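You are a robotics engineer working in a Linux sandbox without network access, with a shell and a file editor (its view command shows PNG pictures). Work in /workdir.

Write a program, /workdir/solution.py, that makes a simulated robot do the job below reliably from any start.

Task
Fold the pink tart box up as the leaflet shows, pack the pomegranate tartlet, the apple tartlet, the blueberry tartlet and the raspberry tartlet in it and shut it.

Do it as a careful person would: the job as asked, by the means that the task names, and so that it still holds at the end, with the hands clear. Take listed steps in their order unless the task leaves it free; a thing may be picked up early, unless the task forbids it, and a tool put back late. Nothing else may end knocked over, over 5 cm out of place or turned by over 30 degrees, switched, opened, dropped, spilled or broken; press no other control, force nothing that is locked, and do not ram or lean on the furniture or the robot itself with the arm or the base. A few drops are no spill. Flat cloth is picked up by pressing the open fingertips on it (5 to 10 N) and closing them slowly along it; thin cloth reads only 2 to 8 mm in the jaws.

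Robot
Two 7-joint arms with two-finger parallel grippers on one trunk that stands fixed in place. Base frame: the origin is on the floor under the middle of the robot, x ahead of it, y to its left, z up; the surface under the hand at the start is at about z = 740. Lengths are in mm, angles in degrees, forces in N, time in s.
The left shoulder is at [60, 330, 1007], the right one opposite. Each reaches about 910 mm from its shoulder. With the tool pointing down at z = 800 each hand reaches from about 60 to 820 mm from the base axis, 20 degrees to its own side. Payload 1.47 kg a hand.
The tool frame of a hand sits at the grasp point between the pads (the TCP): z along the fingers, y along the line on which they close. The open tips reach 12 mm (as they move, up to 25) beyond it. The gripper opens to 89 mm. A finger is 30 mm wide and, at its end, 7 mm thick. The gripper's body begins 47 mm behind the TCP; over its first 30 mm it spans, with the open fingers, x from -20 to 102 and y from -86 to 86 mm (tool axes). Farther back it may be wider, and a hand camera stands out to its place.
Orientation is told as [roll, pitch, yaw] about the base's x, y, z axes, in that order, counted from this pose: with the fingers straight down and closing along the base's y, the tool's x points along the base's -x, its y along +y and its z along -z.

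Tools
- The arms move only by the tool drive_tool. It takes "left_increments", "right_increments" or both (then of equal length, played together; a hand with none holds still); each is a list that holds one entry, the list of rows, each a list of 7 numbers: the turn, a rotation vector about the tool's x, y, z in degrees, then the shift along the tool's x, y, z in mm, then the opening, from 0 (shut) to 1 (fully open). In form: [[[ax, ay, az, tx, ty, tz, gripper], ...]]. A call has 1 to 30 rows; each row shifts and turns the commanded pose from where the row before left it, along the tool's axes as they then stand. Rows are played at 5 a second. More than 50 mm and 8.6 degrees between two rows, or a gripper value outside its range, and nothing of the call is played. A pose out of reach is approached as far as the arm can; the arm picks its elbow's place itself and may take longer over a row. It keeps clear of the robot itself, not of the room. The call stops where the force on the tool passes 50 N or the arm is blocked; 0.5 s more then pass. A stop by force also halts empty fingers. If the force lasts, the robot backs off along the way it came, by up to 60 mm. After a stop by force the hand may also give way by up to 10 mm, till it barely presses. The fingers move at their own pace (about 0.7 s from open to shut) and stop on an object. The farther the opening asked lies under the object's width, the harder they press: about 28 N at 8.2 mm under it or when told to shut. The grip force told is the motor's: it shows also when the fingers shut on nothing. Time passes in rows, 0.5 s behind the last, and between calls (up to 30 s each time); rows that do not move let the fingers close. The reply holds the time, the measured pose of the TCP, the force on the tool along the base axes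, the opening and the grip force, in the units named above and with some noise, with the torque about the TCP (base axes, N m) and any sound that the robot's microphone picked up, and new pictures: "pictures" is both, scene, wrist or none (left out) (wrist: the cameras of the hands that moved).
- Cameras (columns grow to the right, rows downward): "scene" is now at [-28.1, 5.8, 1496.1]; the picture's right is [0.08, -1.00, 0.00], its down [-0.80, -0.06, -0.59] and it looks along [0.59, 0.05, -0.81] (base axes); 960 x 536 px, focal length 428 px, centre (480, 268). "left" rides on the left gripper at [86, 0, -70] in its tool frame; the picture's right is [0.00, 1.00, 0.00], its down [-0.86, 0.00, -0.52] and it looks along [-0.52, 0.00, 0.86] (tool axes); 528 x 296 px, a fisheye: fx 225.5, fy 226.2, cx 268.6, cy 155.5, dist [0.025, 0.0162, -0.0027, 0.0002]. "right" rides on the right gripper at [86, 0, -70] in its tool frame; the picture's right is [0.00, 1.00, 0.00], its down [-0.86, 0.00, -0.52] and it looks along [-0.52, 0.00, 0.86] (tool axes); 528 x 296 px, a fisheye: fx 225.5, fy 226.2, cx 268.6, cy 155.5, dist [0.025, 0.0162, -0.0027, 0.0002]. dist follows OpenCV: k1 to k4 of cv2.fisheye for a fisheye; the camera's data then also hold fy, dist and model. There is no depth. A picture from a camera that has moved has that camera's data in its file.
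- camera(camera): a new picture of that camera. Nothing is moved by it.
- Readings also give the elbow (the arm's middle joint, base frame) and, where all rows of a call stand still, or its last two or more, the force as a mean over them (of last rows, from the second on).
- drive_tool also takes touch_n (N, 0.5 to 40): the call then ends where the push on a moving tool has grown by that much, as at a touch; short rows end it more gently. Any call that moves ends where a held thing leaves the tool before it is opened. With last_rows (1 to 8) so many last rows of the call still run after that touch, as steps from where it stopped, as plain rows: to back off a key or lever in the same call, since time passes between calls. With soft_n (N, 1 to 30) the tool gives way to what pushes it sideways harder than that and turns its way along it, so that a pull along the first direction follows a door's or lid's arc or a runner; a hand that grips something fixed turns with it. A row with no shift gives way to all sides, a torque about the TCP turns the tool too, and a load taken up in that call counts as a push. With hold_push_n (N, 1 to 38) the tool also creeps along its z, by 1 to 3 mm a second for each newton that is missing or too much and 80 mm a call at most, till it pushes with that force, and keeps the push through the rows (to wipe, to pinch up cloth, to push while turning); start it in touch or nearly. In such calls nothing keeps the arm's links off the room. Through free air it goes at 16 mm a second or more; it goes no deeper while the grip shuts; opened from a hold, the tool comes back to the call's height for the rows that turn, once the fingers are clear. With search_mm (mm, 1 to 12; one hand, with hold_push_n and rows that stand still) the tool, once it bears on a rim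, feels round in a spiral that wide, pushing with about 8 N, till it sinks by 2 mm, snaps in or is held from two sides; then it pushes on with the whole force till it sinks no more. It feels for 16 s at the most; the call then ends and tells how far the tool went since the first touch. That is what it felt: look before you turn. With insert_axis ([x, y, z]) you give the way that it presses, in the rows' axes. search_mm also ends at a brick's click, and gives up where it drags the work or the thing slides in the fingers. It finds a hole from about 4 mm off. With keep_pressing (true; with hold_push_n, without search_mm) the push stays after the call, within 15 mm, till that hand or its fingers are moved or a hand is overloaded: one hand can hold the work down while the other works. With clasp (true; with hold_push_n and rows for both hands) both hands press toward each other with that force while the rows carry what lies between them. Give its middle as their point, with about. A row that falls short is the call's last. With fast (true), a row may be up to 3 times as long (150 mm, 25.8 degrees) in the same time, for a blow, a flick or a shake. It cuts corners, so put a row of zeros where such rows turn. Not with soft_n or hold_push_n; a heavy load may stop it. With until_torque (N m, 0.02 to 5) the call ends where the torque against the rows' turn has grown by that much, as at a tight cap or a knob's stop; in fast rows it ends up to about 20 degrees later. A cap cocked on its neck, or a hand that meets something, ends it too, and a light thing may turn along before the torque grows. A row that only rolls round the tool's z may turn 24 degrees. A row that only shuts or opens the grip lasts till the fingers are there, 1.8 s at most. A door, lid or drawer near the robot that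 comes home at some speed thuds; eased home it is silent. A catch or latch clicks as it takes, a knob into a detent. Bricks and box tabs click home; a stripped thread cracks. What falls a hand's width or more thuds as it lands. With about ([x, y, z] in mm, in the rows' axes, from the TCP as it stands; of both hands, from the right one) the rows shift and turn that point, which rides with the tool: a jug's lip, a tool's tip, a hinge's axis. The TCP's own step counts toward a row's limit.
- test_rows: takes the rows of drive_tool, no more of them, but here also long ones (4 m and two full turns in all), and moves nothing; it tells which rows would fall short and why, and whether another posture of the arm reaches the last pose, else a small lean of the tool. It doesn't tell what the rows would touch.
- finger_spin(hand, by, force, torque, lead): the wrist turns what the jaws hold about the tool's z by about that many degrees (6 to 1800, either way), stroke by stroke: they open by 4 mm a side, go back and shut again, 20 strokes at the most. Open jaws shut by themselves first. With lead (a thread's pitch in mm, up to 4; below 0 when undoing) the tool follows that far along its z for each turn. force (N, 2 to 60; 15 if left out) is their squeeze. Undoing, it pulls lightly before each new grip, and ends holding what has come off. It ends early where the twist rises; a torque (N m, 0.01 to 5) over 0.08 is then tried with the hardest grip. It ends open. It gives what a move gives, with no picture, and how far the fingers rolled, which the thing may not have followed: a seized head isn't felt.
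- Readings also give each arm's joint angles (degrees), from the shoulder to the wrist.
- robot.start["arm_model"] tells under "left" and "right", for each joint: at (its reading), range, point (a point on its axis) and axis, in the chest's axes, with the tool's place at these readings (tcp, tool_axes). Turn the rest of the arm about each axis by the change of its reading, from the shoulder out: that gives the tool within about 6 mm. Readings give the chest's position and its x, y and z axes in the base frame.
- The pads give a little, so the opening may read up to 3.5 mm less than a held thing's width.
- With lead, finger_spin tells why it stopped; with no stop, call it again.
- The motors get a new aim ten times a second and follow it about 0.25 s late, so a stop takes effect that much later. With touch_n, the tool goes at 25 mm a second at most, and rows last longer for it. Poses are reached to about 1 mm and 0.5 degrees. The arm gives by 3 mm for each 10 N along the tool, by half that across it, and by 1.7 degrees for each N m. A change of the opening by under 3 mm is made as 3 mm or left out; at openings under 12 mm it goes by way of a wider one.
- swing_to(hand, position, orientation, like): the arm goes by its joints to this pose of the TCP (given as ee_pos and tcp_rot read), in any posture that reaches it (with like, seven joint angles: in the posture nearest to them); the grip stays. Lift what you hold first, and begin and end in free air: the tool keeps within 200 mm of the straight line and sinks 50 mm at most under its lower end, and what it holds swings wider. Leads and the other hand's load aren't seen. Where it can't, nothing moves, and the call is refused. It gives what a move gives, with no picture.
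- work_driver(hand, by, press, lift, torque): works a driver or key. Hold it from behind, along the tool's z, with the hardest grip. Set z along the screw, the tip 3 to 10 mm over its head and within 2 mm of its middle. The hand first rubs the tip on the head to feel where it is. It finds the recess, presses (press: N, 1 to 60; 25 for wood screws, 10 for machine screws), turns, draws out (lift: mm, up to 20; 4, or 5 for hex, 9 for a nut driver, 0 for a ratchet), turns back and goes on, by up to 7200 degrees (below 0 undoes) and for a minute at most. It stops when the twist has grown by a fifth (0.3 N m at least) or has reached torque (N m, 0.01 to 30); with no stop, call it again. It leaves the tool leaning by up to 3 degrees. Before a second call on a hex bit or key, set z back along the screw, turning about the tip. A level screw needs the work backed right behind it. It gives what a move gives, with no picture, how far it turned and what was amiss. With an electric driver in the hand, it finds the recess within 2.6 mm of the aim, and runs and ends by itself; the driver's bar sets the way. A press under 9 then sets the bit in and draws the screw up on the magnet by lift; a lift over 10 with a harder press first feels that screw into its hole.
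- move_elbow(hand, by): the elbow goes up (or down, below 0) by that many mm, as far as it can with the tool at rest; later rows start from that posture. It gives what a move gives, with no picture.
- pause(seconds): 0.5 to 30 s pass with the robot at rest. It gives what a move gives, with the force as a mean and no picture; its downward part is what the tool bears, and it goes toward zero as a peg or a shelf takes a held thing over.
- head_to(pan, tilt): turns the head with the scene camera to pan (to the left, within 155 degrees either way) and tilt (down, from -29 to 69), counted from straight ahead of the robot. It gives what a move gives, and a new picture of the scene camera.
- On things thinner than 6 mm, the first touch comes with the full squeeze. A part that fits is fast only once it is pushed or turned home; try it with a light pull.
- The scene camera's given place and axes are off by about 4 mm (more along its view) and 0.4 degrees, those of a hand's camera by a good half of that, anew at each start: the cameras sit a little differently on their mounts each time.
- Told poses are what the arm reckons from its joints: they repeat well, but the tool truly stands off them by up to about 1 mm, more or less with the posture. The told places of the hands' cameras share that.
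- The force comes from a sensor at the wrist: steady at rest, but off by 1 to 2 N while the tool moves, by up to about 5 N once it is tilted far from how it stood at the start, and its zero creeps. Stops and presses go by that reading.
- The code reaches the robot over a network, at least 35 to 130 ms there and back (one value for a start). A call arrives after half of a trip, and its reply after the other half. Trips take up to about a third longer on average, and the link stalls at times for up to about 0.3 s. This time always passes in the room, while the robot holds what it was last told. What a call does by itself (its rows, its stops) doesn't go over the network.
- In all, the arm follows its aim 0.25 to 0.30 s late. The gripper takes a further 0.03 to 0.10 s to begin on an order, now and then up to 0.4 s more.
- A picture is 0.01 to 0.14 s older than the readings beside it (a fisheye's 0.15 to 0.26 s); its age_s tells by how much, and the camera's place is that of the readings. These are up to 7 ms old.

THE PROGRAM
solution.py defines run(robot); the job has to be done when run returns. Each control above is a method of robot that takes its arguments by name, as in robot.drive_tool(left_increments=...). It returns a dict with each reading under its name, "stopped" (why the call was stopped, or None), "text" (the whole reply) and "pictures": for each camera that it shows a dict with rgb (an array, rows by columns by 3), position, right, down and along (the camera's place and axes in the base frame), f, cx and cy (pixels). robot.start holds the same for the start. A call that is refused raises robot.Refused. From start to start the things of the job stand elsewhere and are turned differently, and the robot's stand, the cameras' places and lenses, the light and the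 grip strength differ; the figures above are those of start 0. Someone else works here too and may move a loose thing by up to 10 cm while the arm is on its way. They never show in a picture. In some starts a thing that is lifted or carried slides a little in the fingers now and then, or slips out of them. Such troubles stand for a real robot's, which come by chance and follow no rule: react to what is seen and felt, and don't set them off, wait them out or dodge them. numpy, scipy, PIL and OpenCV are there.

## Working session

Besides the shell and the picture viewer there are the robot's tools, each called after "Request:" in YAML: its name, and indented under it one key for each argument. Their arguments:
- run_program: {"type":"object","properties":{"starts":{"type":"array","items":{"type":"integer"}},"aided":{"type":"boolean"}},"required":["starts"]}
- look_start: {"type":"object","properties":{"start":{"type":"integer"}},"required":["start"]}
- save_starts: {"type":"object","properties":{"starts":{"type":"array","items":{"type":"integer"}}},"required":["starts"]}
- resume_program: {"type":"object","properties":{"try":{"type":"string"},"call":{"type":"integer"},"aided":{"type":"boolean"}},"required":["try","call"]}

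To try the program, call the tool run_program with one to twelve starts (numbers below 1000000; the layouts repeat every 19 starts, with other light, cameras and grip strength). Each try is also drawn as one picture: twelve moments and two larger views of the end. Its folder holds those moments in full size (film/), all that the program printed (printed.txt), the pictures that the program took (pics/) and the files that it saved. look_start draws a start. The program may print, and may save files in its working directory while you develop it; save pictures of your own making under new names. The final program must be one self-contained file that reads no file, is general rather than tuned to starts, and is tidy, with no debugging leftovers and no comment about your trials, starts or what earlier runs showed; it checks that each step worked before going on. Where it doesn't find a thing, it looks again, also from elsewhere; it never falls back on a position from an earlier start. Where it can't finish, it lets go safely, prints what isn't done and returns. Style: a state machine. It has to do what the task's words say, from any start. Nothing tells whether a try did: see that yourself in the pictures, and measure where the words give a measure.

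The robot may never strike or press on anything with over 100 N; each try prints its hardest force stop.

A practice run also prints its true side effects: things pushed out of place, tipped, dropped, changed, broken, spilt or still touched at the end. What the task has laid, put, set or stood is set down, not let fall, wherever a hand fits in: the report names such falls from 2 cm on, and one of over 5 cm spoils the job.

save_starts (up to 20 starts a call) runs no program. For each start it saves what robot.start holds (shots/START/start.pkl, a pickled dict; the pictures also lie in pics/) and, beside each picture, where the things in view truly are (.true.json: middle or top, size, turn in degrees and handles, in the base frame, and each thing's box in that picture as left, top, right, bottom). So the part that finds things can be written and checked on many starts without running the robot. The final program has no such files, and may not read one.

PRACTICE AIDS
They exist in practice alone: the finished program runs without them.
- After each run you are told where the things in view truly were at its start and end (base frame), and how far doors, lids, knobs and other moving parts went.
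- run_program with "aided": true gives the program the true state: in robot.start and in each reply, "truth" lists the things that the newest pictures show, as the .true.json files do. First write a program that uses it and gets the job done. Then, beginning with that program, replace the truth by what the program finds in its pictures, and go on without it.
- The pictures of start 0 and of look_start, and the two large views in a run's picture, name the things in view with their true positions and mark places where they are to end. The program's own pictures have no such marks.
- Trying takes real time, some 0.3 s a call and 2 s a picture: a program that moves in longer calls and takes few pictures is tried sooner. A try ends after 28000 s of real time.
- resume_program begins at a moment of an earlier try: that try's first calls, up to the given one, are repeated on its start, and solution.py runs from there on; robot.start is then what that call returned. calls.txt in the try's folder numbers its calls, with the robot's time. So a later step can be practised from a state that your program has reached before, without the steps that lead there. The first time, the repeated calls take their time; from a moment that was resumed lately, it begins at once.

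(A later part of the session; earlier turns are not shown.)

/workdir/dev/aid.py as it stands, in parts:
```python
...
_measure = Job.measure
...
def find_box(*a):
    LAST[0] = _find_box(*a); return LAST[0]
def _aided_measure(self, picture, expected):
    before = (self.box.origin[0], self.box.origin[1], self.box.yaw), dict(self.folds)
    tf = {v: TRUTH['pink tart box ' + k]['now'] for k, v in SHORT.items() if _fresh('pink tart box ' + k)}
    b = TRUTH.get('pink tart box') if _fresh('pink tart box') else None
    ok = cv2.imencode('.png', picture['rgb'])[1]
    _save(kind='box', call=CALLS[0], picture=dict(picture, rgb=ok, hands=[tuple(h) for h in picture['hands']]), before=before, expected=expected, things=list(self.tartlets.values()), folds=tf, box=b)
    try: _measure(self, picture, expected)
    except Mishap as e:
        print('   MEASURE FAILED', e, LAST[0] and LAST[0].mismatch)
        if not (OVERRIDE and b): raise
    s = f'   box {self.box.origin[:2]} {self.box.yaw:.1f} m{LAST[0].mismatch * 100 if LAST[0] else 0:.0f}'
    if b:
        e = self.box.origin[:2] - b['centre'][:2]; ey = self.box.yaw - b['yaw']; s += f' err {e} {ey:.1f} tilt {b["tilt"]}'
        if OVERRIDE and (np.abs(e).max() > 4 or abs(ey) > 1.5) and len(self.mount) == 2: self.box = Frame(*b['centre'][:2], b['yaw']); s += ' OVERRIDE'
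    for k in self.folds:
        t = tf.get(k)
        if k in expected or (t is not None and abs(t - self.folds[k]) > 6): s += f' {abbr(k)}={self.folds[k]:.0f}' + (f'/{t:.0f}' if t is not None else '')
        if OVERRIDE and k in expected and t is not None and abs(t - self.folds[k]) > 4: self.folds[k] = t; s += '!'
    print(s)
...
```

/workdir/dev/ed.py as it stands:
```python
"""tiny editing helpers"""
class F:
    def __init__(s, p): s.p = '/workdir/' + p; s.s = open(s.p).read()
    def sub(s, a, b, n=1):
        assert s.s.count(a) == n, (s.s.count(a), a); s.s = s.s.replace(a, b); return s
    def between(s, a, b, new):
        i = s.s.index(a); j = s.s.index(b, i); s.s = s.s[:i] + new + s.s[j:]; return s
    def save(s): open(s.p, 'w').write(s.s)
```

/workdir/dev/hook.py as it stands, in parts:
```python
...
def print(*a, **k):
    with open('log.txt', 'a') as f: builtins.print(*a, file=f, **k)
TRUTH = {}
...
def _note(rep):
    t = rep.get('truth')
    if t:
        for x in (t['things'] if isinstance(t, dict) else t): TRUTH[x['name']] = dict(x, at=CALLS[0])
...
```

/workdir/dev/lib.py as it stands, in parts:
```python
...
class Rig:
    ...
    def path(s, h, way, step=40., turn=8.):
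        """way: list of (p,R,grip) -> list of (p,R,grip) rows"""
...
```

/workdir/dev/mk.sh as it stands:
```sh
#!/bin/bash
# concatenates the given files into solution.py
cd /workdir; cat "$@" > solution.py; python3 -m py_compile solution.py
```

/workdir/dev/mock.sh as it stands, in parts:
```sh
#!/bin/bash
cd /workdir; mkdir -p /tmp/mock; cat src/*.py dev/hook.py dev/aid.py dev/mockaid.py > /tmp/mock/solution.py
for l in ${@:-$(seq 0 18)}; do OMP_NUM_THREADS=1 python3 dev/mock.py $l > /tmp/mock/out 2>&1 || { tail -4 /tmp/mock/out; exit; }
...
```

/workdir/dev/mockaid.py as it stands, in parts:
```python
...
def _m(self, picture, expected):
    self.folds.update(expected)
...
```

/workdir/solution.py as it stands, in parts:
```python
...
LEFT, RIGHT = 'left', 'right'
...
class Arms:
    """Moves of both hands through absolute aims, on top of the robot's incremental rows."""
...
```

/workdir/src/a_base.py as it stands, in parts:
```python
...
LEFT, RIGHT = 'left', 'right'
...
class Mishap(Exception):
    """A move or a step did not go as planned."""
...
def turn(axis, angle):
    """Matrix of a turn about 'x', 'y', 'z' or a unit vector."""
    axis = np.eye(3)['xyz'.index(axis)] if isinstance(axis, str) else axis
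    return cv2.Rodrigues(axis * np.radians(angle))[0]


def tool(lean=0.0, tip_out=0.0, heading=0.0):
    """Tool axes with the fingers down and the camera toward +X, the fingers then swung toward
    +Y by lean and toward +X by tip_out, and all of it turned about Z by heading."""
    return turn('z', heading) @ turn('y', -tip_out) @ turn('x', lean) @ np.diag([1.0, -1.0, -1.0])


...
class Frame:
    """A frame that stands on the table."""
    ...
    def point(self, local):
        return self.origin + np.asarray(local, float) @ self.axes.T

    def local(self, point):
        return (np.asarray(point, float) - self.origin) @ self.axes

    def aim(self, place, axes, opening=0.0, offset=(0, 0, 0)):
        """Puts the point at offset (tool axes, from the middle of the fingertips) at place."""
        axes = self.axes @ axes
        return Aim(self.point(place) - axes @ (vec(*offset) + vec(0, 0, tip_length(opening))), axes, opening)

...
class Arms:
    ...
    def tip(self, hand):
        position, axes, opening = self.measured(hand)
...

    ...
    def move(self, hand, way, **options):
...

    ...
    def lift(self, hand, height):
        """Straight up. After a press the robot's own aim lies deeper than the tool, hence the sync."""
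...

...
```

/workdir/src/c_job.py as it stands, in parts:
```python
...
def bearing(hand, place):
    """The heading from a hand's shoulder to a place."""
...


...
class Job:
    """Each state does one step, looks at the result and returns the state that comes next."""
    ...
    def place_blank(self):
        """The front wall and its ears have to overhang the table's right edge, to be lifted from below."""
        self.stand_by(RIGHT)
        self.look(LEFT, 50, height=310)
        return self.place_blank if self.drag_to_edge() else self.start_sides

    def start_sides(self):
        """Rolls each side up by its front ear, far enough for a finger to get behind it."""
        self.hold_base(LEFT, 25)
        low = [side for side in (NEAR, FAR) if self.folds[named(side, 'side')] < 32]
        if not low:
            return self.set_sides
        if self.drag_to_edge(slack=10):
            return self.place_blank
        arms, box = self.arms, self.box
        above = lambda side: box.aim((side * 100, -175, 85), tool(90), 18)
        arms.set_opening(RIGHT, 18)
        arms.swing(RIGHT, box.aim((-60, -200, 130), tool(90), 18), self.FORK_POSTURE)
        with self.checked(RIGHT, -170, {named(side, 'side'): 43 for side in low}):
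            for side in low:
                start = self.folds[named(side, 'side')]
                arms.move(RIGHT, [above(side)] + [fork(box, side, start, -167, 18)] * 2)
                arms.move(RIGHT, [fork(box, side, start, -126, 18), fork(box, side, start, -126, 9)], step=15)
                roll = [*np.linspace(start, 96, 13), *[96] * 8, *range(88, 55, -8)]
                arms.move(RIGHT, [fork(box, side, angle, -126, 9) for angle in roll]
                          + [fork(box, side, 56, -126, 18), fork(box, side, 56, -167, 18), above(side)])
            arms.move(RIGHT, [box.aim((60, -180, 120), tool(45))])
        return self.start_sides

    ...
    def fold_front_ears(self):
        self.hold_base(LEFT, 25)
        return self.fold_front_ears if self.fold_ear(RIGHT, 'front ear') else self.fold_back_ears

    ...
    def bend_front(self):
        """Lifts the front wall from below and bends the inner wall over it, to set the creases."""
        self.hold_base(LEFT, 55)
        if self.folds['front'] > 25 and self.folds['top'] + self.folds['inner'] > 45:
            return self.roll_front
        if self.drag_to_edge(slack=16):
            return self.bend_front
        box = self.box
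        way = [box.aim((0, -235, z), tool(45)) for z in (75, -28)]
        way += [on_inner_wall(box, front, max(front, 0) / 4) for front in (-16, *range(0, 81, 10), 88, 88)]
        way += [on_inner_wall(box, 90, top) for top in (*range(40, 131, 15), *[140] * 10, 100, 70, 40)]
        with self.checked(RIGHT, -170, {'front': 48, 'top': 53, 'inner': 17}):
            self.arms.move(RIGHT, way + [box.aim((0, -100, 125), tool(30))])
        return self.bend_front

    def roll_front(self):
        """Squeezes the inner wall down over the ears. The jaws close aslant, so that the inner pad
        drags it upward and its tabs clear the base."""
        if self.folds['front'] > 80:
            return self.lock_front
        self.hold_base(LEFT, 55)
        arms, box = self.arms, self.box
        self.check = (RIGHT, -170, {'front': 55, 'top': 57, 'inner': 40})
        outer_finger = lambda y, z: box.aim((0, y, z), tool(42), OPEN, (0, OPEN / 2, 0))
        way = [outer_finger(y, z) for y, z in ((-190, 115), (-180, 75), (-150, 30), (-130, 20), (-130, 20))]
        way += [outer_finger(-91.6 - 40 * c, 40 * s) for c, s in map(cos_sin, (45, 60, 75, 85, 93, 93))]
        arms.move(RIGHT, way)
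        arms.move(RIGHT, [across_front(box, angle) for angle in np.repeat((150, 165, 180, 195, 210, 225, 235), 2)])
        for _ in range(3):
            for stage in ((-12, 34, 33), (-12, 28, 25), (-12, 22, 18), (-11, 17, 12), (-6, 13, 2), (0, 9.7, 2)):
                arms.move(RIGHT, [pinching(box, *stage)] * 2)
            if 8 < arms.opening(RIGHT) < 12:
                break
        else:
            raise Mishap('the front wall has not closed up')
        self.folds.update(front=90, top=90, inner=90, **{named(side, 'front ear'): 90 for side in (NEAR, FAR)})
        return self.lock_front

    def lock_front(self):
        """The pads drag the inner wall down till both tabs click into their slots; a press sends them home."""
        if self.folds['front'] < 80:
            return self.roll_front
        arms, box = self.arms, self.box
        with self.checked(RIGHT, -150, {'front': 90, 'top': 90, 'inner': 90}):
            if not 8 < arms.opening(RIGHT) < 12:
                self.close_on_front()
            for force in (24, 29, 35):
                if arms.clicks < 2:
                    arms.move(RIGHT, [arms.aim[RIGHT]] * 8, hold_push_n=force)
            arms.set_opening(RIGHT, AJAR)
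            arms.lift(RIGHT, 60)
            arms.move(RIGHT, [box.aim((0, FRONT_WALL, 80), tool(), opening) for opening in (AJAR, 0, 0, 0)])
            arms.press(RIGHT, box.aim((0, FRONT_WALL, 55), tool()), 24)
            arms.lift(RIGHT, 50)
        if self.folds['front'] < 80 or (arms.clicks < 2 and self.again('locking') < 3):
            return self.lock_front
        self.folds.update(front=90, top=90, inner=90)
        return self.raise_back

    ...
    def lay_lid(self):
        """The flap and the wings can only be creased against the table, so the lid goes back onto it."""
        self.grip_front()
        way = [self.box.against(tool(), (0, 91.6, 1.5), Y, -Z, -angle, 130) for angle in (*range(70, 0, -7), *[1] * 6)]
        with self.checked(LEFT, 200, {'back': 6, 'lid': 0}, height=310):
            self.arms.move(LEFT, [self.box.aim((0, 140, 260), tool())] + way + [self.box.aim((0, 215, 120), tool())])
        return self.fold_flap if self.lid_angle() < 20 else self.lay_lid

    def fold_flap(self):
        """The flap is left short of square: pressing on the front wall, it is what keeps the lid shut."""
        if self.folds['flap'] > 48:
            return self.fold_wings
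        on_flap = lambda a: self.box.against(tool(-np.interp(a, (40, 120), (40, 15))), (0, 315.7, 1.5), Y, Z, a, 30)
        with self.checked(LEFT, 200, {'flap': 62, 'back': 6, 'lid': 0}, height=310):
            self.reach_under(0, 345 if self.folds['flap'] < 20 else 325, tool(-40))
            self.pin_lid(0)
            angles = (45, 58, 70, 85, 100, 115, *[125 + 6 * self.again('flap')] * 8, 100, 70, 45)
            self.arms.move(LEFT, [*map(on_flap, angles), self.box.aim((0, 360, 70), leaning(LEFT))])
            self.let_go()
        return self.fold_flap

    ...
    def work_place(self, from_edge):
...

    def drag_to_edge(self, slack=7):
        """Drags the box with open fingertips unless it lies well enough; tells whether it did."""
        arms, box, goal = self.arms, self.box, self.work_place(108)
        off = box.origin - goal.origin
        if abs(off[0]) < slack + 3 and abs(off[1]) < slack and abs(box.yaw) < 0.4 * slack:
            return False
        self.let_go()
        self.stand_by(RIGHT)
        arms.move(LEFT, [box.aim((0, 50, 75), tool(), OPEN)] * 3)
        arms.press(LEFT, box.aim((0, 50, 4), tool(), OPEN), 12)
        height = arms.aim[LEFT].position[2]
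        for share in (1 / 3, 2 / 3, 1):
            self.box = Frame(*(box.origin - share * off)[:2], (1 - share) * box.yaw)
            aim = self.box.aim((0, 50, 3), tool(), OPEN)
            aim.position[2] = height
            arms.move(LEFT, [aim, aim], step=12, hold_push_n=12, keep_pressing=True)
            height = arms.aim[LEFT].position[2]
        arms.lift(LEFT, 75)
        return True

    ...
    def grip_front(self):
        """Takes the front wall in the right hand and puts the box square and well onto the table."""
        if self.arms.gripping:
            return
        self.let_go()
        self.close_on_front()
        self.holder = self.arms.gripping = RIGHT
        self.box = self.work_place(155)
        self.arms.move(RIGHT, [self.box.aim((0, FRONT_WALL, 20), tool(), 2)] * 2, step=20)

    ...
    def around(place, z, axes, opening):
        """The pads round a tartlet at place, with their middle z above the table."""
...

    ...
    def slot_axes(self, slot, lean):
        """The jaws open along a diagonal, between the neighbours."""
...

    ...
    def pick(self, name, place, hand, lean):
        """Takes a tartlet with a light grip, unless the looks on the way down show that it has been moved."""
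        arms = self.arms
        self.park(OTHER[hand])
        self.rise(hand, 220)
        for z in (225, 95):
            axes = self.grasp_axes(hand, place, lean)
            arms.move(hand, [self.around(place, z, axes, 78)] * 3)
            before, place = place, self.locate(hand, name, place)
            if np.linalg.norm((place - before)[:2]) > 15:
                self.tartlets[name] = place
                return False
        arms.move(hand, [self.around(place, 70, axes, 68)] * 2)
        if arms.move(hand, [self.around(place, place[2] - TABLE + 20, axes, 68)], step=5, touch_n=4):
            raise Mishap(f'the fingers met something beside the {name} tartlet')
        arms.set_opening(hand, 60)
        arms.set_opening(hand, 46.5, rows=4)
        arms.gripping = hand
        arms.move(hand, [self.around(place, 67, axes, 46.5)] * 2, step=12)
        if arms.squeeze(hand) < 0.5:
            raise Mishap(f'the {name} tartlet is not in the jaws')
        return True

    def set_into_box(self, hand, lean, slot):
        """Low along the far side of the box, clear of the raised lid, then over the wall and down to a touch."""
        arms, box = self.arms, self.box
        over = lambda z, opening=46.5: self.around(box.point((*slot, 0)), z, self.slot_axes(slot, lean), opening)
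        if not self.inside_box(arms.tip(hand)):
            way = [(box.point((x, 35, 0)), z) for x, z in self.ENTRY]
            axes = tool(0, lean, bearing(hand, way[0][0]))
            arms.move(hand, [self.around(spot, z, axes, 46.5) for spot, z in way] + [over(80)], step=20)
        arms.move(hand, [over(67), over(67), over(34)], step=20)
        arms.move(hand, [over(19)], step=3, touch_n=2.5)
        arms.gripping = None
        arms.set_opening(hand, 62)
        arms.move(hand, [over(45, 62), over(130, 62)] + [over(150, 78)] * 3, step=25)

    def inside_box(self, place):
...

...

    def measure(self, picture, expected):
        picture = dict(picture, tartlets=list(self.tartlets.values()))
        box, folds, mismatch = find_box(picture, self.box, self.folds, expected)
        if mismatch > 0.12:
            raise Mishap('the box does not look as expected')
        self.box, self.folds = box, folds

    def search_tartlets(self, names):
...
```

```bash
cd /workdir && python - <<'EOF'
import sys; sys.path.insert(0,'dev')
from ed import F
f=F('src/c_job.py')
f.sub('''        return self.place_blank if self.drag_to_edge() else self.start_sides
''','''        return self.place_blank if self.drag_to_edge(slack=7 if self.tries['place_blank'] < 6 else 10) else self.start_sides
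''')
f.sub("def drag_to_edge(self, slack=7):","def drag_to_edge(self, slack):")
f.sub('''        height = arms.aim[LEFT].position[2]
        for share in (1 / 3, 2 / 3, 1):
            self.box = Frame(*(box.origin - share * off)[:2], (1 - share) * box.yaw)
''','''        height = arms.aim[LEFT].position[2]
        # On the spot, the play of the fingers swallows the first degrees of a turn.
        twist = box.yaw + np.clip(box.yaw, -4, 4) * np.interp(np.linalg.norm(off), (8, 20), (1, 0))
        for share in (1 / 3, 2 / 3, 1):
            self.box = Frame(*(box.origin - share * off)[:2], box.yaw - share * twist)
''')
f.between('''        arms, box = self.arms, self.box
        over = lambda z, opening=46.5''','''        arms.move(hand, [over(19)]''','''        arms = self.arms
        over = lambda z, opening=46.5: self.around(self.box.point((*slot, 0)), z, self.slot_axes(slot, lean), opening)
        if not self.inside_box(arms.tip(hand)):
            way = [(self.box.point((x, 35, 0)), z) for x, z in self.ENTRY]
            axes = tool(0, lean, bearing(hand, way[0][0]))
            arms.move(hand, [self.around(spot, z, axes, 46.5) for spot, z in way] + [over(80)], step=20)
        arms.move(hand, [over(71)] * 2, step=20)
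        if self.box_has_moved(hand):
            arms.lift(hand, 15)
            arms.move(hand, [over(86), over(71)], step=20)
        arms.move(hand, [over(34)], step=20)
''')
f.sub('''    def measure(self, picture, expected):
        picture = dict(picture, tartlets=list(self.tartlets.values()))
        box, folds, mismatch = find_box(picture, self.box, self.folds, expected)
        if mismatch > 0.12:
            raise Mishap('the box does not look as expected')
        self.box, self.folds = box, folds
''','''    def measure(self, picture, expected, carried=()):
        picture = dict(picture, tartlets=[*self.tartlets.values(), *carried])
        box, folds, mismatch = find_box(picture, self.box, self.folds, expected)
        if mismatch > 0.12:
            raise Mishap('the box does not look as expected')
        self.place_box(box)
        self.folds = folds

    def place_box(self, box):
        """What has been packed goes with the box."""
        self.tartlets.update({name: box.point(self.box.local(self.tartlets[name])) for name in self.packed})
        self.box = box

    def box_has_moved(self, hand):
        """A close look, past the tartlet in the jaws. It is too rough to improve on a place that still holds."""
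        before = self.box
        self.measure(self.picture(hand), {}, carried=[self.arms.tip(hand) - 7 * Z])
        moved = np.linalg.norm(self.box.origin - before.origin) > 10
        if not moved:
            self.place_box(before)
        return moved
''')
f.save()
a=F('dev/aid.py')
a.sub("def _aided_measure(self, picture, expected):","def _aided_measure(self, picture, expected, carried=()):")
a.sub("things=list(self.tartlets.values())","things=[*self.tartlets.values(), *carried]")
a.sub("try: _measure(self, picture, expected)","try: _measure(self, picture, expected, carried)")
a.save()
EOF
cat dev/mockaid.py; cat dev/mock.py | head -60; grep -n "" runs/034_start152/log.txt | sed -n '/== shut_lid/,$p' | cut -c1-200
```

```text
# ---- mock stand-ins: everything turns out as expected
def _m(self, picture, expected):
    self.folds.update(expected)
Job.measure = _m
def mount_error(p, b): return np.zeros(6)
EDGE = {5:(204,-203),7:(205,-400),10:(341,-250),11:(305,-250),12:(205,-400),13:(305,-300),14:(305,-352),15:(205,-200),18:(205,-400),0:(305,-350),3:(305,-350),4:(305,-250)}
import sys
def find_table(picture, corner, reach): return vec(*EDGE[int(sys.argv[1])]) if int(sys.argv[1]) in EDGE else _find_table(picture, corner, reach) if reach > 100 else corner
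def search_box(*a): b = TRUTH['pink tart box']; return Frame(*b['centre'][:2], b['yaw'])
def fit_box(p, g, f, free=()): return g, f, 0
def find_board(p, b): return np.mean([TRUTH[k + ' tartlet']['centre'] for k in TARTLETS], 0)
PUT = {}
def find_tartlets(p, c, r, t=()): return {k: PUT.get(k, vec(*TRUTH[k + ' tartlet']['centre'][:2], 748)) for k in TARTLETS}
_sib = Job.set_into_box
def _s(self, hand, lean, slot): _sib(self, hand, lean, slot); builtins.print(hand[0].upper() + str(lean), end=' '); PUT[list(TARTLETS)[len(PUT)]] = self.box.point((*slot, 0))
Job.set_into_box = _s
Arms.opening = lambda s, h: 9.8 if 1 < s.reading[h + '_opening'] < 4 else s.reading[h + '_opening']
"""Kinematic stand-in for the robot: catches Python errors and checks reach. usage: mock.py layout"""
import sys, os, pickle, json, runpy, numpy as np
sys.path.insert(0, '/workdir/dev'); import lib
from scipy.spatial.transform import Rotation as Rot
class Robot:
    class Refused(Exception): pass
    def __init__(s, layout):
        s.start = pickle.load(open(f'/workdir/shots/{layout}/start.pkl', 'rb')); T = {}
        for c in ('scene', 'left', 'right'):
            for t in json.load(open(f'/workdir/shots/{layout}/pics/000_{c}.true.json'))['things']: T[t['name']] = t
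        s.start['truth'] = list(T.values()); s.t = 0.; s.n = 0
        s.K = {h: lib.Kin(s.start, h) for h in ('left', 'right')}
        s.q = {h: np.array(s.start[h + '_joint angles']) for h in s.K}; s.o = {h: 88.9 for h in s.K}
        s.P = {h: (np.array(s.start[h + '_ee_pos']), lib.rpy(*s.start[h + '_tcp_rot'])) for h in s.K}; s.tag = ''; s.ext = {}; s.ik = True
    def reply(s):
        r = {k: v for k, v in s.start.items() if k not in ('pictures', 'truth', 'arm_model')}; r.update(clock=s.t, text='heard: click', pictures={}, stopped=None); s.n += 1
        for h in s.K: r.update({h + '_ee_pos': s.P[h][0].tolist(), h + '_tcp_rot': lib.to_rpy(s.P[h][1]).tolist(), h + '_opening': s.o[h], h + '_joint angles': s.q[h].tolist(), h + '_finger_force': 3.})
        return r
    def solve(s, h, seed=None):
        if not s.ik: return
        s.q[h], e = s.K[h].ik(*s.P[h], s.q[h] if seed is None else seed, n=20 if seed is None else 80)
        q = s.q[h]; w = s.K[h].fk(q)[2][5]; d = np.linalg.norm(w - s.K[h].pt[1])
        x = s.ext.setdefault((s.tag, h), [0, 0, 0, 0]); x[:] = max(x[0], e), max(x[1], d), max(x[2], q[3]), max(x[3], abs(q[6]))
    def drive_tool(s, left_increments=None, right_increments=None, pictures=None, **kw):
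        n = set()
        for h, rows in (('left', left_increments), ('right', right_increments)):
            if rows is None: continue
            json.dumps(rows); json.dumps(kw); n.add(len(rows[0])); assert 1 <= len(rows[0]) <= 30
            for k, r in enumerate(rows[0]):
                assert np.linalg.norm(r[:3]) <= 8.6 and np.linalg.norm(r[3:6]) <= 50 and 0 <= r[6] <= 1, r
                p, R = s.P[h]; s.P[h] = p + R @ np.array(r[3:6]), R @ Rot.from_rotvec(np.radians(r[:3])).as_matrix(); s.o[h] = r[6] * 88.9
                if np.abs(r[:6]).max() > 1e-6 and (k % 2 or k == len(rows[0]) - 1): s.solve(h)
        assert len(n) == 1; s.t += .2 * n.pop() + .6
        return s.reply()
    def swing_to(s, hand, position, orientation, like):
        json.dumps([position, orientation, like]); s.P[hand] = np.array(position), lib.rpy(*orientation); s.solve(hand, like); s.t += 4; return s.reply()
    def move_elbow(s, hand, by): json.dumps(by); return s.reply()
    def pause(s, seconds): assert .5 <= seconds <= 30; s.t += seconds; return s.reply()
    def head_to(s, pan, tilt): json.dumps([pan, tilt]); return dict(s.reply(), pictures={'scene': s.start['pictures']['scene']})
    def camera(s, camera):
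        c = dict(s.start['pictures'][camera])
        if camera != 'scene':
            p, R = s.P[camera]; A = R @ lib.CAM_AXES; c.update(position=p + R @ lib.CAM_POS, right=A[:, 0], down=A[:, 1], along=A[:, 2])
        return dict(pictures={camera: c}, text='', stopped=None, truth=s.start['truth'])
if __name__ == '__main__':
    d = '/tmp/mock/' + sys.argv[1]; os.makedirs(d, exist_ok=True); os.chdir(d); open('log.txt', 'w')
    r = Robot(int(sys.argv[1])); runpy.run_path('/tmp/mock/solution.py')['run'](r); print(sys.argv[1], 'ok', round(r.t), r.n, {k[0] + k[1][0].upper(): np.round(v, 2).tolist() for k, v in r.ext.items() if v[0] > .01 or v[1] > 725 or v[2] > 174 or v[3] > 150}, open('log.txt').read().splitlines()[-2])
333:== shut_lid t607 #290
334:  #291 t609 drive R [-38.9 -99.  195.5] F[-0.4 -0.4  0.7] o0.0/22.4 e1265
335:   box [ 437.6 -194.8] 0.1 m1 back=35 lid=3
336:  #293 t613 drive R [ -0.7 -99.   36.8] F[ 0.1 -0.7  0.4] o0.0/22.6 e1286
337:  #294 t614 drive L [ -0.7 360.5 249.9] F[0.8 0.7 0. ] o0.0/15.7 e1222
338:  #295 t616 move_ L [ -0.9 360.1 249.6] F[ 0.8 -0.   0.1] o0.0/15.2 e1298 j[37, -21, -26, 134, 23, 61, 1] by80
339:  #296 t621 drive L [  0.7  73.8 200.9] F[0.7 0.7 0.3] o0.0/15.8 e1288
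340:  #297 t627 drive L [ 1.7 56.8 65.2] F[-0.  -0.8  7.5] o86.9/0.1 e1246
341:  #298 t631 drive R [  0.5 -72.1  97.5] F[-1.  -3.   0.9] o0.0/22.6 e1300
342:  #299 t633 drive L [ 2.6 55.4 54.3] F[-1.9  3.8 11.6] o85.6/0.2 e1238 R [ -0.  -83.9  59.6] F[ 0.6 -3.2  1. ] o0.0/22.8 e1293
343:  #300 t636 drive R [  0.2 -61.3  97.3] F[-0.2 -0.1  0.4] o0.0/22.0 e1303
344:  #301 t638 drive L [ 3.9 54.7 46.5] F[-1.5  4.8 14.9] o84.7/0.1 e1233 R [ -0.5 -53.4  55.9] F[ 0.3 -0.   0.7] o0.0/22.6 e1298
345:  #302 t644 pause
346:  #303 t645 drive L [  1.5  53.8 119.5] F[ 0.8  0.3 -0.2] o88.9/0.1 e1258
347:  #304 t647 drive R [  0.1 -53.9 136.7] F[-0.7  0.1  0.7] o0.0/22.9 e1305
348:== check_lid t647 #304
349:== finish t647 #304
350:  #305 t648 drive L [  1.9  53.9 220.5] F[0.7 0.2 0. ] o88.9/0.1 e1278
351:  #306 t652 drive L [ 31.9 595.1 260.7] F[0.2 0.6 0.1] o0.0/20.6 e1294
352:  #307 t653 drive R [ -0.3 -53.4 219.5] F[-0.3 -0.3  0.5] o0.0/22.6 e1303
353:  #308 t655 drive R [  32.4 -256.4  260.4] F[-0.3 -0.1  0.6] o0.0/22.6 e1305
354:   box [ 442.7 -199.7] 0.1 m3 back=89 lid=94 flap=88
355:== finish t655 #309
356:The box is folded, packed and shut.
357:END {}
```

```bash
cd /workdir && python - <<'EOF'
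import sys; sys.path.insert(0,'dev')
from ed import F
F('src/c_job.py').sub("        self.box = self.work_place(155)\n","        self.place_box(self.work_place(155))\n").save()
F('dev/mockaid.py').sub("def _m(self, picture, expected):","def _m(self, picture, expected, carried=()):").save()
EOF
cat > dev/stress.py <<'EOF'

# ---- stress scenarios (development only): faults are injected into the program's own moves and beliefs
PLACES = {0: (473, -86), 1: (458, -23), 2: (455, -11), 4: (450, 39), 5: (338, 87), 6: (427, -1), 10: (529, -48), 11: (453, -51), 15: (397, -37), 16: (402, 68), 17: (345, -110), 18: (391, -182)}
PLAN = {0: 'ajar drop160', 1: 'notuck tart_empty', 2: 'drop70 blank', 4: 'drop100 front', 5: 'boxA roll', 6: 'boxB slipwall', 10: 'tart_edge wing', 11: 'drop130',
        15: 'shutstop hold', 16: 'dropslot lock', 17: 'boxC ear', 18: 'moveout'}
PLAN.update(globals().get('REPLAN', {}))
TODO = set(); N = Counter()
def fire(name):
    if name in TODO: TODO.remove(name); print('!! INJECT', name); return True
def shifted(box, x, y, yaw=0): return Frame(*box.point((x, y, 0))[:2], box.yaw + yaw)
_job_run = Job.run
def _r(self):
    _note(self.arms.robot.start); c = TRUTH['pink tart box']['centre'][:2]
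    TODO.update(PLAN[min(PLACES, key=lambda k: np.hypot(*np.subtract(PLACES[k], c)))].split()); print('!! PLAN', *TODO); _job_run(self)
Job.run = _r
def state(): 
    import inspect; return [f.function for f in inspect.stack()]
_mt = Arms.move_together
def _move(self, ways, step=40.0, **o):
    S = state(); job = self.job; hand = next(iter(ways)); way = ways[hand]
    def stop(why): raise Mishap('injected ' + why)
    if 'recover' in S: return _mt(self, ways, step, **o)
    if 'set_into_box' in S and len(way) == 4 and len(job.packed) == 1:
        for x, z in ((160, 67), (130, 86), (100, 86), (70, 86), (-20, 80)):
            if fire(f'drop{x}' if x > 0 else 'dropslot'):
                last = job.around(job.box.point((x, 35 if x > 0 else 5, 0)), z, way[0].axes, 46.5)
                _mt(self, {hand: way[:1 + (x < 160) + (x < 130) * 0] + [last]}, step); _mt(self, {hand: [last._replace(opening=60)] * 4}); stop('drop')
    if 'set_into_box' in S and len(way) == 4 and len(job.packed) == 0 and fire('moveout'):
        spot = job.box.point((150, -40, 0)); at = lambda z, op: job.around(spot, z, way[0].axes, op)
        _mt(self, {hand: [way[0], at(67, 46.5), at(21, 46.5)]}, 12); _mt(self, {hand: [at(21, 62)] * 4}); stop('moveout')
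    if 'shut_lid' in S and hand == RIGHT and len(way) == 12:
        if fire('shutstop'): stop('stop')
        if fire('ajar'):
            self.lift(LEFT, 120); raise Skip
        if 'notuck' in TODO: return _mt(self, {hand: way[:2]}, step)
    if 'shut_lid' in S and len(ways) == 2 and fire('notuck'): ways = {LEFT: ways[LEFT]}
    if 'roll_front' in S and len(way) == 2 and 24 < way[0].opening < 26 and fire('roll'): stop('stop')
    if 'lock_front' in S and 'hold_push_n' in o and fire('lock'): stop('stop')
    if 'fold_wings' in S and len(way) > 25 and fire('wing'): _mt(self, {hand: way[:10]}, step); stop('stop')
    if 'fold_ear' in S and len(way) > 20 and hand == LEFT and fire('ear'): _mt(self, {hand: way[:9]}, step); stop('stop')
    if 'reach_under' in S and 'fold_flap' in S and hand == RIGHT and len(way) == 4 and fire('slipwall'): _mt(self, {hand: [self.aim[hand]._replace(opening=20)] * 3}); stop('slip')
    return _mt(self, ways, step, **o)
Arms.move_together = _move
class Skip(Exception): pass
_shut = Job.shut_lid
def _sl(self):
    try: return _shut(self)
    except Skip: return self.check_lid
_sl.__name__ = 'shut_lid'; Job.shut_lid = _sl
_sib0 = Job.set_into_box
def _sib2(self, hand, lean, slot):
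    for name, n, off in (('boxA', 1, (45, -45, 5)), ('boxB', 2, (-40, 60, -8)), ('boxC', 0, (-20, -80, 0))):
        if len(self.packed) == n and fire(name): self.place_box(shifted(self.box, *off))
    _sib0(self, hand, lean, slot)
Job.set_into_box = _sib2
_loc = Job.locate
def _l(self, hand, name, around):
    p = _loc(self, hand, name, around)
    for what, off in (('tart_empty', (-75, 0, 0)), ('tart_edge', (0, 24, 0))):
        if what in TODO and name == 'apple' and 'pick' in state():
            N[what] += 1
            if N[what] == 3: fire(what)
            return p + off
    return p
Job.locate = _l
_drag = Job.drag_to_edge
def _d(self, slack):
    if fire('blank'): self.box = shifted(self.box, 60, -70, 12)
    return _drag(self, slack)
Job.drag_to_edge = _d
_grip = Job.grip_front
def _g(self):
    if fire('front'): self.box = shifted(self.box, 30, 45)
    _grip(self)
Job.grip_front = _g
_look = Job.look
def _k(self, hand, y, expected=None, height=260, x=20):
    _look(self, hand, y, expected, height, x)
    if height == 280 and 'fold_back_ears' in state() and fire('hold'): self.box = shifted(self.box, 50, 40)
Job.look = _k
EOF
mkdir -p /tmp/mock; cat src/*.py dev/hook.py dev/aid.py dev/mockaid.py > /tmp/mock/solution.py; dev/mock.sh 0 11; cat src/*.py dev/hook.py dev/aid.py dev/mockaid.py dev/stress.py > /tmp/mock/solution.py; for l in 0 1 2 4 5 6 10 11 15 16 17 18; do OMP_NUM_THREADS=1 python3 dev/mock.py $l 2>&1 | tail -1 | cut -c1-150; grep '!!' /tmp/mock/$l/log.txt | tr '\n' ' '; echo; done
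```

```text
L10 L10 R10 R10 0 ok 554 259 {} 
L10 L10 L10 R10 11 ok 552 251 {} 
L10 L10 R10 R10 0 ok 572 272 {} The box is folded, packed and shut.
!! PLAN drop160 ajar !! INJECT drop160 !! INJECT ajar 
L10 R10 R10 R10 1 ok 552 247 {'start_sidesR': [0.0, 566.84, 162.35, 150.32]} The box is folded, packed and shut.
!! PLAN notuck tart_empty !! INJECT tart_empty !! INJECT notuck 
L10 R10 R10 R10 2 ok 588 266 {'start_sidesR': [0.0, 564.79, 162.41, 150.49]} The box is folded, packed and shut.
!! PLAN blank drop70 !! INJECT blank !! INJECT drop70 
R10 L10 L10 L10 4 ok 597 267 {'start_sidesR': [0.0, 548.8, 160.93, 151.21]} The box is folded, packed and shut.
!! PLAN front drop100 !! INJECT front !! INJECT drop100 
R10 R10 R10 R10 5 ok 588 266 {'start_sidesR': [0.0, 475.75, 162.2, 160.89]} The box is folded, packed and shut.
!! PLAN roll boxA !! INJECT roll !! INJECT boxA 
R10 R10 R10 R10 6 ok 548 247 {'start_sidesR': [0.0, 562.84, 162.46, 150.61]} The box is folded, packed and shut.
!! PLAN slipwall boxB !! INJECT slipwall !! INJECT boxB 
L10 L10 L16 R14 10 ok 553 266 {} The box is folded, packed and shut.
!! PLAN wing tart_edge !! INJECT wing !! INJECT tart_edge 
L10 L10 L10 R10 11 ok 588 270 {'start_sidesR': [0.0, 548.77, 160.99, 151.23]} The box is folded, packed and shut.
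!! PLAN drop130 !! INJECT drop130 
L10 L10 R10 R10 15 ok 599 291 {'start_sidesR': [0.0, 489.24, 163.61, 158.96]} The box is folded, packed and shut.
!! PLAN shutstop hold !! INJECT hold !! INJECT shutstop 
L10 R10 R10 R10 16 ok 601 275 {'start_sidesR': [0.0, 538.68, 163.23, 152.82]} The box is folded, packed and shut.
!! PLAN lock dropslot !! INJECT lock !! INJECT dropslot 
R10 R10 R10 R10 17 ok 573 277 {'start_sidesR': [0.0, 572.78, 162.12, 151.99]} The box is folded, packed and shut.
!! PLAN boxC ear !! INJECT ear !! INJECT boxC 
L10 R10 R10 R10 18 ok 613 284 {'start_sidesR': [0.0, 596.42, 159.26, 150.67], 'packL': [2.2, 648.52, 128.55, 35.34], 'recoverL': [1.84, 648.52, 19.06,
!! PLAN moveout !! INJECT moveout 
```

```bash
cd /workdir && dev/mk.sh src/*.py dev/hook.py dev/aid.py dev/stress.py
```

```text
(no output)
```

Request:
run_program:
  starts: [171,172,173,175,176,177,181,182,186,187,188,189]
  aided: true

```text
start 171: the program ran to its end; ended at 726 s after 350 calls; force stops 0; side effects: tart box lid is still touched; tart box flap is still touched; picture: runs/035_start171/film.png
truly, at the start (base frame, mm): pink tart box middle [473.0, -86.0, 741.0], turned -3.0 degrees; pomegranate tartlet middle [685.0, 151.0, 761.0], turned -86.0 degrees; pink tart box inside top [473.0, -84.0, 743.0], turned -3.0 degrees; apple tartlet middle [692.0, 59.0, 761.0], turned -46.0 degrees; blueberry tartlet middle [699.0, -32.0, 761.0], turned -6.0 degrees; raspberry tartlet middle [706.0, -124.0, 761.0], turned 34.0 degrees; pink tart box lid middle [485.0, 143.0, 741.0], turned to 0.0 degrees (shut 90.0, open 0.0); pink tart box right lid wing middle [587.0, 141.0, 741.0], turned to 0.0 degrees (shut 90.0, open 0.0); pink tart box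 lid flap middle [491.0, 251.0, 741.0], turned to 0.0 degrees (shut 90.0, open 0.0); lolly stick middle [570.0, 360.0, 795.0], turned -90.0 degrees; lolly stick middle [620.0, 360.0, 795.0], turned -90.0 degrees; pink tart box back wall middle [479.0, 31.0, 741.0], turned to -0.0 degrees (shut 90.0, open 0.0); pink tart box left lid wing middle [383.0, 152.0, 741.0], turned to 0.0 degrees (shut 90.0, open 0.0); pink tart box right back ear middle [591.0, 25.0, 741.0], turned to 0.0 degrees (shut 90.0, open 0.0); lolly stick middle [570.0, 405.0, 795.0], turned -90.0 degrees; lolly stick middle [620.0, 405.0, 795.0], turned -90.0 degrees
truly, at the end (base frame, mm): pink tart box middle [468.0, 300.0, 769.0], turned 0.0 degrees; pomegranate tartlet middle [434.0, 291.0, 783.0], turned -121.0 degrees; pink tart box inside top [468.0, 301.0, 771.0], turned 0.0 degrees; apple tartlet middle [432.0, 241.0, 767.0], turned -31.0 degrees; blueberry tartlet middle [503.0, 241.0, 766.0], turned -77.0 degrees; raspberry tartlet middle [503.0, 292.0, 782.0], turned 57.0 degrees; pink tart box lid flap middle [469.0, 400.0, 1011.0], turned to 103.4 degrees (shut 90.0, open 0.0); pink tart box lid middle [469.0, 416.0, 929.0], turned to 25.1 degrees (shut 90.0, open 0.0); pink tart box right lid wing middle [549.0, 397.0, 933.0], turned to 93.3 degrees (shut 90.0, open 0.0); pink tart box left lid wing middle [387.0, 396.0, 933.0], turned to 89.9 degrees (shut 90.0, open 0.0); pink tart box back wall middle [468.0, 399.0, 820.0], turned to 44.1 degrees (shut 90.0, open 0.0); pink tart box left back ear middle [410.0, 378.0, 822.0], turned to 86.1 degrees (shut 90.0, open 0.0); pink tart box right back ear middle [526.0, 377.0, 820.0], turned to 88.2 degrees (shut 90.0, open 0.0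); lolly stick middle [570.0, 405.0, 795.0], turned -90.0 degrees; lolly stick middle [570.0, 360.0, 795.0], turned -90.0 degrees; stand post middle [570.0, 450.0, 793.0], turned -90.0 degrees
truly, parts that move: pink tart box lid turns from 90 (shut) to 0 (open) degrees: 0 at the start, -2.4 to 65.6 on the way, 25.1 at the end; pink tart box right lid wing turns from 90 (shut) to 0 (open) degrees: 0 at the start, 0 to 143.2 on the way, 93.3 at the end; pink tart box lid flap turns from 90 (shut) to 0 (open) degrees: 0 at the start, 0 to 103.5 on the way, 103.4 at the end; pink tart box back wall turns from 90 (shut) to 0 (open) degrees: -0 at the start, -0 to 87.8 on the way, 44.1 at the end; pink tart box left lid wing turns from 90 (shut) to 0 (open) degrees: 0 at the start, 0 to 129.5 on the way, 89.9 at the end; pink tart box right back ear turns from 90 (shut) to 0 (open) degrees: 0 at the start, -44.6 to 160.9 on the way, 88.2 at the end; pink tart box left back ear turns from 90 (shut) to 0 (open) degrees: 0 at the start, -71.6 to 127.3 on the way, 86.1 at the end; pink tart box left side turns from 90 (shut) to 0 (open) degrees: 0 at the start, 0 to 158.7 on the way, 89.5 at the end

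start 172: the program ran to its end; ended at 927 s after 450 calls; force stops 7, the hardest at 65 N; side effects: none; picture: runs/035_start172/film.png
truly, at the start (base frame, mm): pink tart box middle [458.0, -23.0, 741.0], turned -7.0 degrees; pomegranate tartlet middle [687.0, 161.0, 761.0], turned -92.0 degrees; pink tart box inside top [458.0, -21.0, 743.0], turned -7.0 degrees; apple tartlet middle [683.0, 69.0, 761.0], turned -52.0 degrees; blueberry tartlet middle [680.0, -23.0, 761.0], turned -12.0 degrees; raspberry tartlet middle [676.0, -115.0, 761.0], turned 28.0 degrees; pink tart box lid middle [485.0, 205.0, 741.0], turned to 0.0 degrees (shut 90.0, open 0.0); pink tart box left lid wing middle [384.0, 220.0, 741.0], turned to 0.0 degrees (shut 90.0, open 0.0); pink tart box back wall middle [472.0, 94.0, 741.0], turned to -0.0 degrees (shut 90.0, open 0.0); pink tart box left back ear middle [360.0, 106.0, 741.0], turned to 0.0 degrees (shut 90.0, open 0.0); pink tart box inner wall middle [438.0, -196.0, 741.0], turned to 0.0 degrees (shut 90.0, open 0.0); pink tart box wall top middle [441.0, -168.0, 741.0], turned to -0.0 degrees (shut 90.0, open 0.0); pink tart box front wall middle [444.0, -139.0, 741.0], turned to -0.0 degrees (shut 90.0, open 0.0); pink tart box left front ear middle [333.0, -126.0, 741.0], turned to -0.0 degrees (shut 90.0, open 0.0); pink tart box right lid wing middle [586.0, 196.0, 741.0], turned to 0.0 degrees (shut 90.0, open 0.0); pink tart box lid flap middle [497.0, 312.0, 741.0], turned to 0.0 degrees (shut 90.0, open 0.0)
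truly, at the end (base frame, mm): pink tart box middle [488.0, -256.0, 741.0], turned -17.0 degrees; pomegranate tartlet middle [464.0, -208.0, 756.0], turned -141.0 degrees; pink tart box inside top [488.0, -254.0, 743.0], turned -17.0 degrees; apple tartlet middle [444.0, -276.0, 756.0], turned 0.0 degrees; blueberry tartlet middle [514.0, -299.0, 756.0], turned -96.0 degrees; raspberry tartlet middle [534.0, -227.0, 756.0], turned 38.0 degrees; lolly stick middle [570.0, 410.0, 795.0], turned -90.0 degrees; lolly stick middle [570.0, 455.0, 795.0], turned -90.0 degrees; pink tart box wall top middle [462.0, -340.0, 793.0], turned to 88.2 degrees (shut 90.0, open 0.0); pink tart box lid flap middle [504.0, -203.0, 961.0], turned to 32.9 degrees (shut 90.0, open 0.0); lolly stick middle [620.0, 410.0, 795.0], turned -90.0 degrees; lolly stick middle [620.0, 455.0, 795.0], turned -90.0 degrees; stand post middle [570.0, 500.0, 793.0], turned -90.0 degrees; yellow mould lid middle [488.0, 422.0, 750.0], turned -90.0 degrees; pink tart box front wall middle [461.0, -343.0, 767.0], turned to 89.4 degrees (shut 90.0, open 0.0); red mould lid middle [410.0, 422.0, 750.0], turned -90.0 degrees
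truly, parts that move: pink tart box lid turns from 90 (shut) to 0 (open) degrees: 0 at the start, -2.8 to 88.3 on the way, 54.6 at the end; pink tart box left lid wing turns from 90 (shut) to 0 (open) degrees: 0 at the start, 0 to 128.8 on the way, 87.2 at the end; pink tart box back wall turns from 90 (shut) to 0 (open) degrees: -0 at the start, -0 to 90.5 on the way, 52.6 at the end; pink tart box left back ear turns from 90 (shut) to 0 (open) degrees: 0 at the start, -69.9 to 127.7 on the way, 86.7 at the end; pink tart box inner wall turns from 90 (shut) to 0 (open) degrees: 0 at the start, 0 to 104.6 on the way, 91 at the end; pink tart box wall top turns from 90 (shut) to 0 (open) degrees: -0 at the start, -0 to 97.8 on the way, 88.2 at the end; pink tart box front wall turns from 90 (shut) to 0 (open) degrees: -0 at the start, -0 to 90.5 on the way, 89.4 at the end; pink tart box left front ear turns from 90 (shut) to 0 (open) degrees: -0 at the start, -70 to 128.1 on the way, 89.6 at the end

start 173: the program ran to its end; ended at 1073 s after 623 calls; force stops 0; side effects: apple tartlet was let fall 5 cm into its place; picture: runs/035_start173/film.png
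truly, at the start (base frame, mm): pink tart box middle [455.0, -11.0, 741.0], turned 14.0 degrees; pomegranate tartlet middle [688.0, 68.0, 761.0], turned -93.0 degrees; pink tart box inside top [455.0, -9.0, 743.0], turned 14.0 degrees; apple tartlet middle [683.0, -24.0, 761.0], turned -53.0 degrees; blueberry tartlet middle [678.0, -115.0, 761.0], turned -13.0 degrees; raspberry tartlet middle [673.0, -207.0, 761.0], turned 27.0 degrees; pink tart box lid middle [398.0, 211.0, 741.0], turned to 0.0 degrees (shut 90.0, open 0.0); pink tart box back wall middle [426.0, 103.0, 741.0], turned to -0.0 degrees (shut 90.0, open 0.0); pink tart box right lid wing middle [496.0, 240.0, 741.0], turned to 0.0 degrees (shut 90.0, open 0.0); pink tart box right back ear middle [535.0, 130.0, 741.0], turned to 0.0 degrees (shut 90.0, open 0.0); pink tart box left lid wing middle [298.0, 189.0, 741.0], turned to 0.0 degrees (shut 90.0, open 0.0); pink tart box lid flap middle [371.0, 315.0, 741.0], turned to 0.0 degrees (shut 90.0, open 0.0); pink tart box left back ear middle [318.0, 74.0, 741.0], turned to 0.0 degrees (shut 90.0, open 0.0); pink tart box left front ear middle [376.0, -153.0, 741.0], turned to -0.0 degrees (shut 90.0, open 0.0); lolly stick middle [570.0, 410.0, 795.0], turned -90.0 degrees; pink tart box inner wall middle [499.0, -180.0, 741.0], turned to -0.0 degrees (shut 90.0, open 0.0)
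truly, at the end (base frame, mm): pink tart box middle [440.0, -147.0, 741.0], turned 0.0 degrees; pomegranate tartlet middle [404.0, -116.0, 756.0], turned 169.0 degrees; pink tart box inside top [440.0, -145.0, 743.0], turned 0.0 degrees; apple tartlet middle [505.0, -112.0, 766.0], turned -75.0 degrees; blueberry tartlet middle [678.0, -115.0, 761.0], turned -13.0 degrees; raspberry tartlet middle [673.0, -207.0, 761.0], turned 27.0 degrees; lolly stick middle [570.0, 410.0, 795.0], turned -90.0 degrees; lolly stick middle [570.0, 455.0, 795.0], turned -90.0 degrees; lolly stick middle [620.0, 410.0, 795.0], turned -90.0 degrees; lolly stick middle [620.0, 455.0, 795.0], turned -90.0 degrees; stand post middle [570.0, 500.0, 793.0], turned -90.0 degrees; yellow mould lid middle [488.0, 422.0, 750.0], turned -90.0 degrees; red mould lid middle [410.0, 422.0, 750.0], turned -90.0 degrees; blue mould lid middle [488.0, 500.0, 750.0], turned -90.0 degrees; stand post middle [620.0, 500.0, 793.0], turned -90.0 degrees; green mould lid middle [410.0, 500.0, 750.0], turned -90.0 degrees
truly, parts that move: pink tart box lid turns from 90 (shut) to 0 (open) degrees: 0 at the start, -1.6 to 15.6 on the way, 2 at the end; pink tart box back wall turns from 90 (shut) to 0 (open) degrees: -0 at the start, -0 to 34.2 on the way, 34.2 at the end; pink tart box right lid wing turns from 90 (shut) to 0 (open) degrees: 0 at the start, 0 to 141.9 on the way, 92.2 at the end; pink tart box right back ear turns from 90 (shut) to 0 (open) degrees: 0 at the start, -53.6 to 157.9 on the way, 86.5 at the end; pink tart box left lid wing turns from 90 (shut) to 0 (open) degrees: 0 at the start, 0 to 132.7 on the way, 91.1 at the end; pink tart box lid flap turns from 90 (shut) to 0 (open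) degrees: 0 at the start, 0 to 73.2 on the way, 62.9 at the end; pink tart box left back ear turns from 90 (shut) to 0 (open) degrees: 0 at the start, -71 to 126.9 on the way, 84.5 at the end; pink tart box left front ear turns from 90 (shut) to 0 (open) degrees: -0 at the start, -71 to 127.2 on the way, 89.6 at the end

start 175: the program ran to its end; ended at 1400 s after 695 calls; force stops 0; side effects: tart apple was dropped, not set down; apple tartlet was let fall 6 cm into its place; picture: runs/035_start175/film.png
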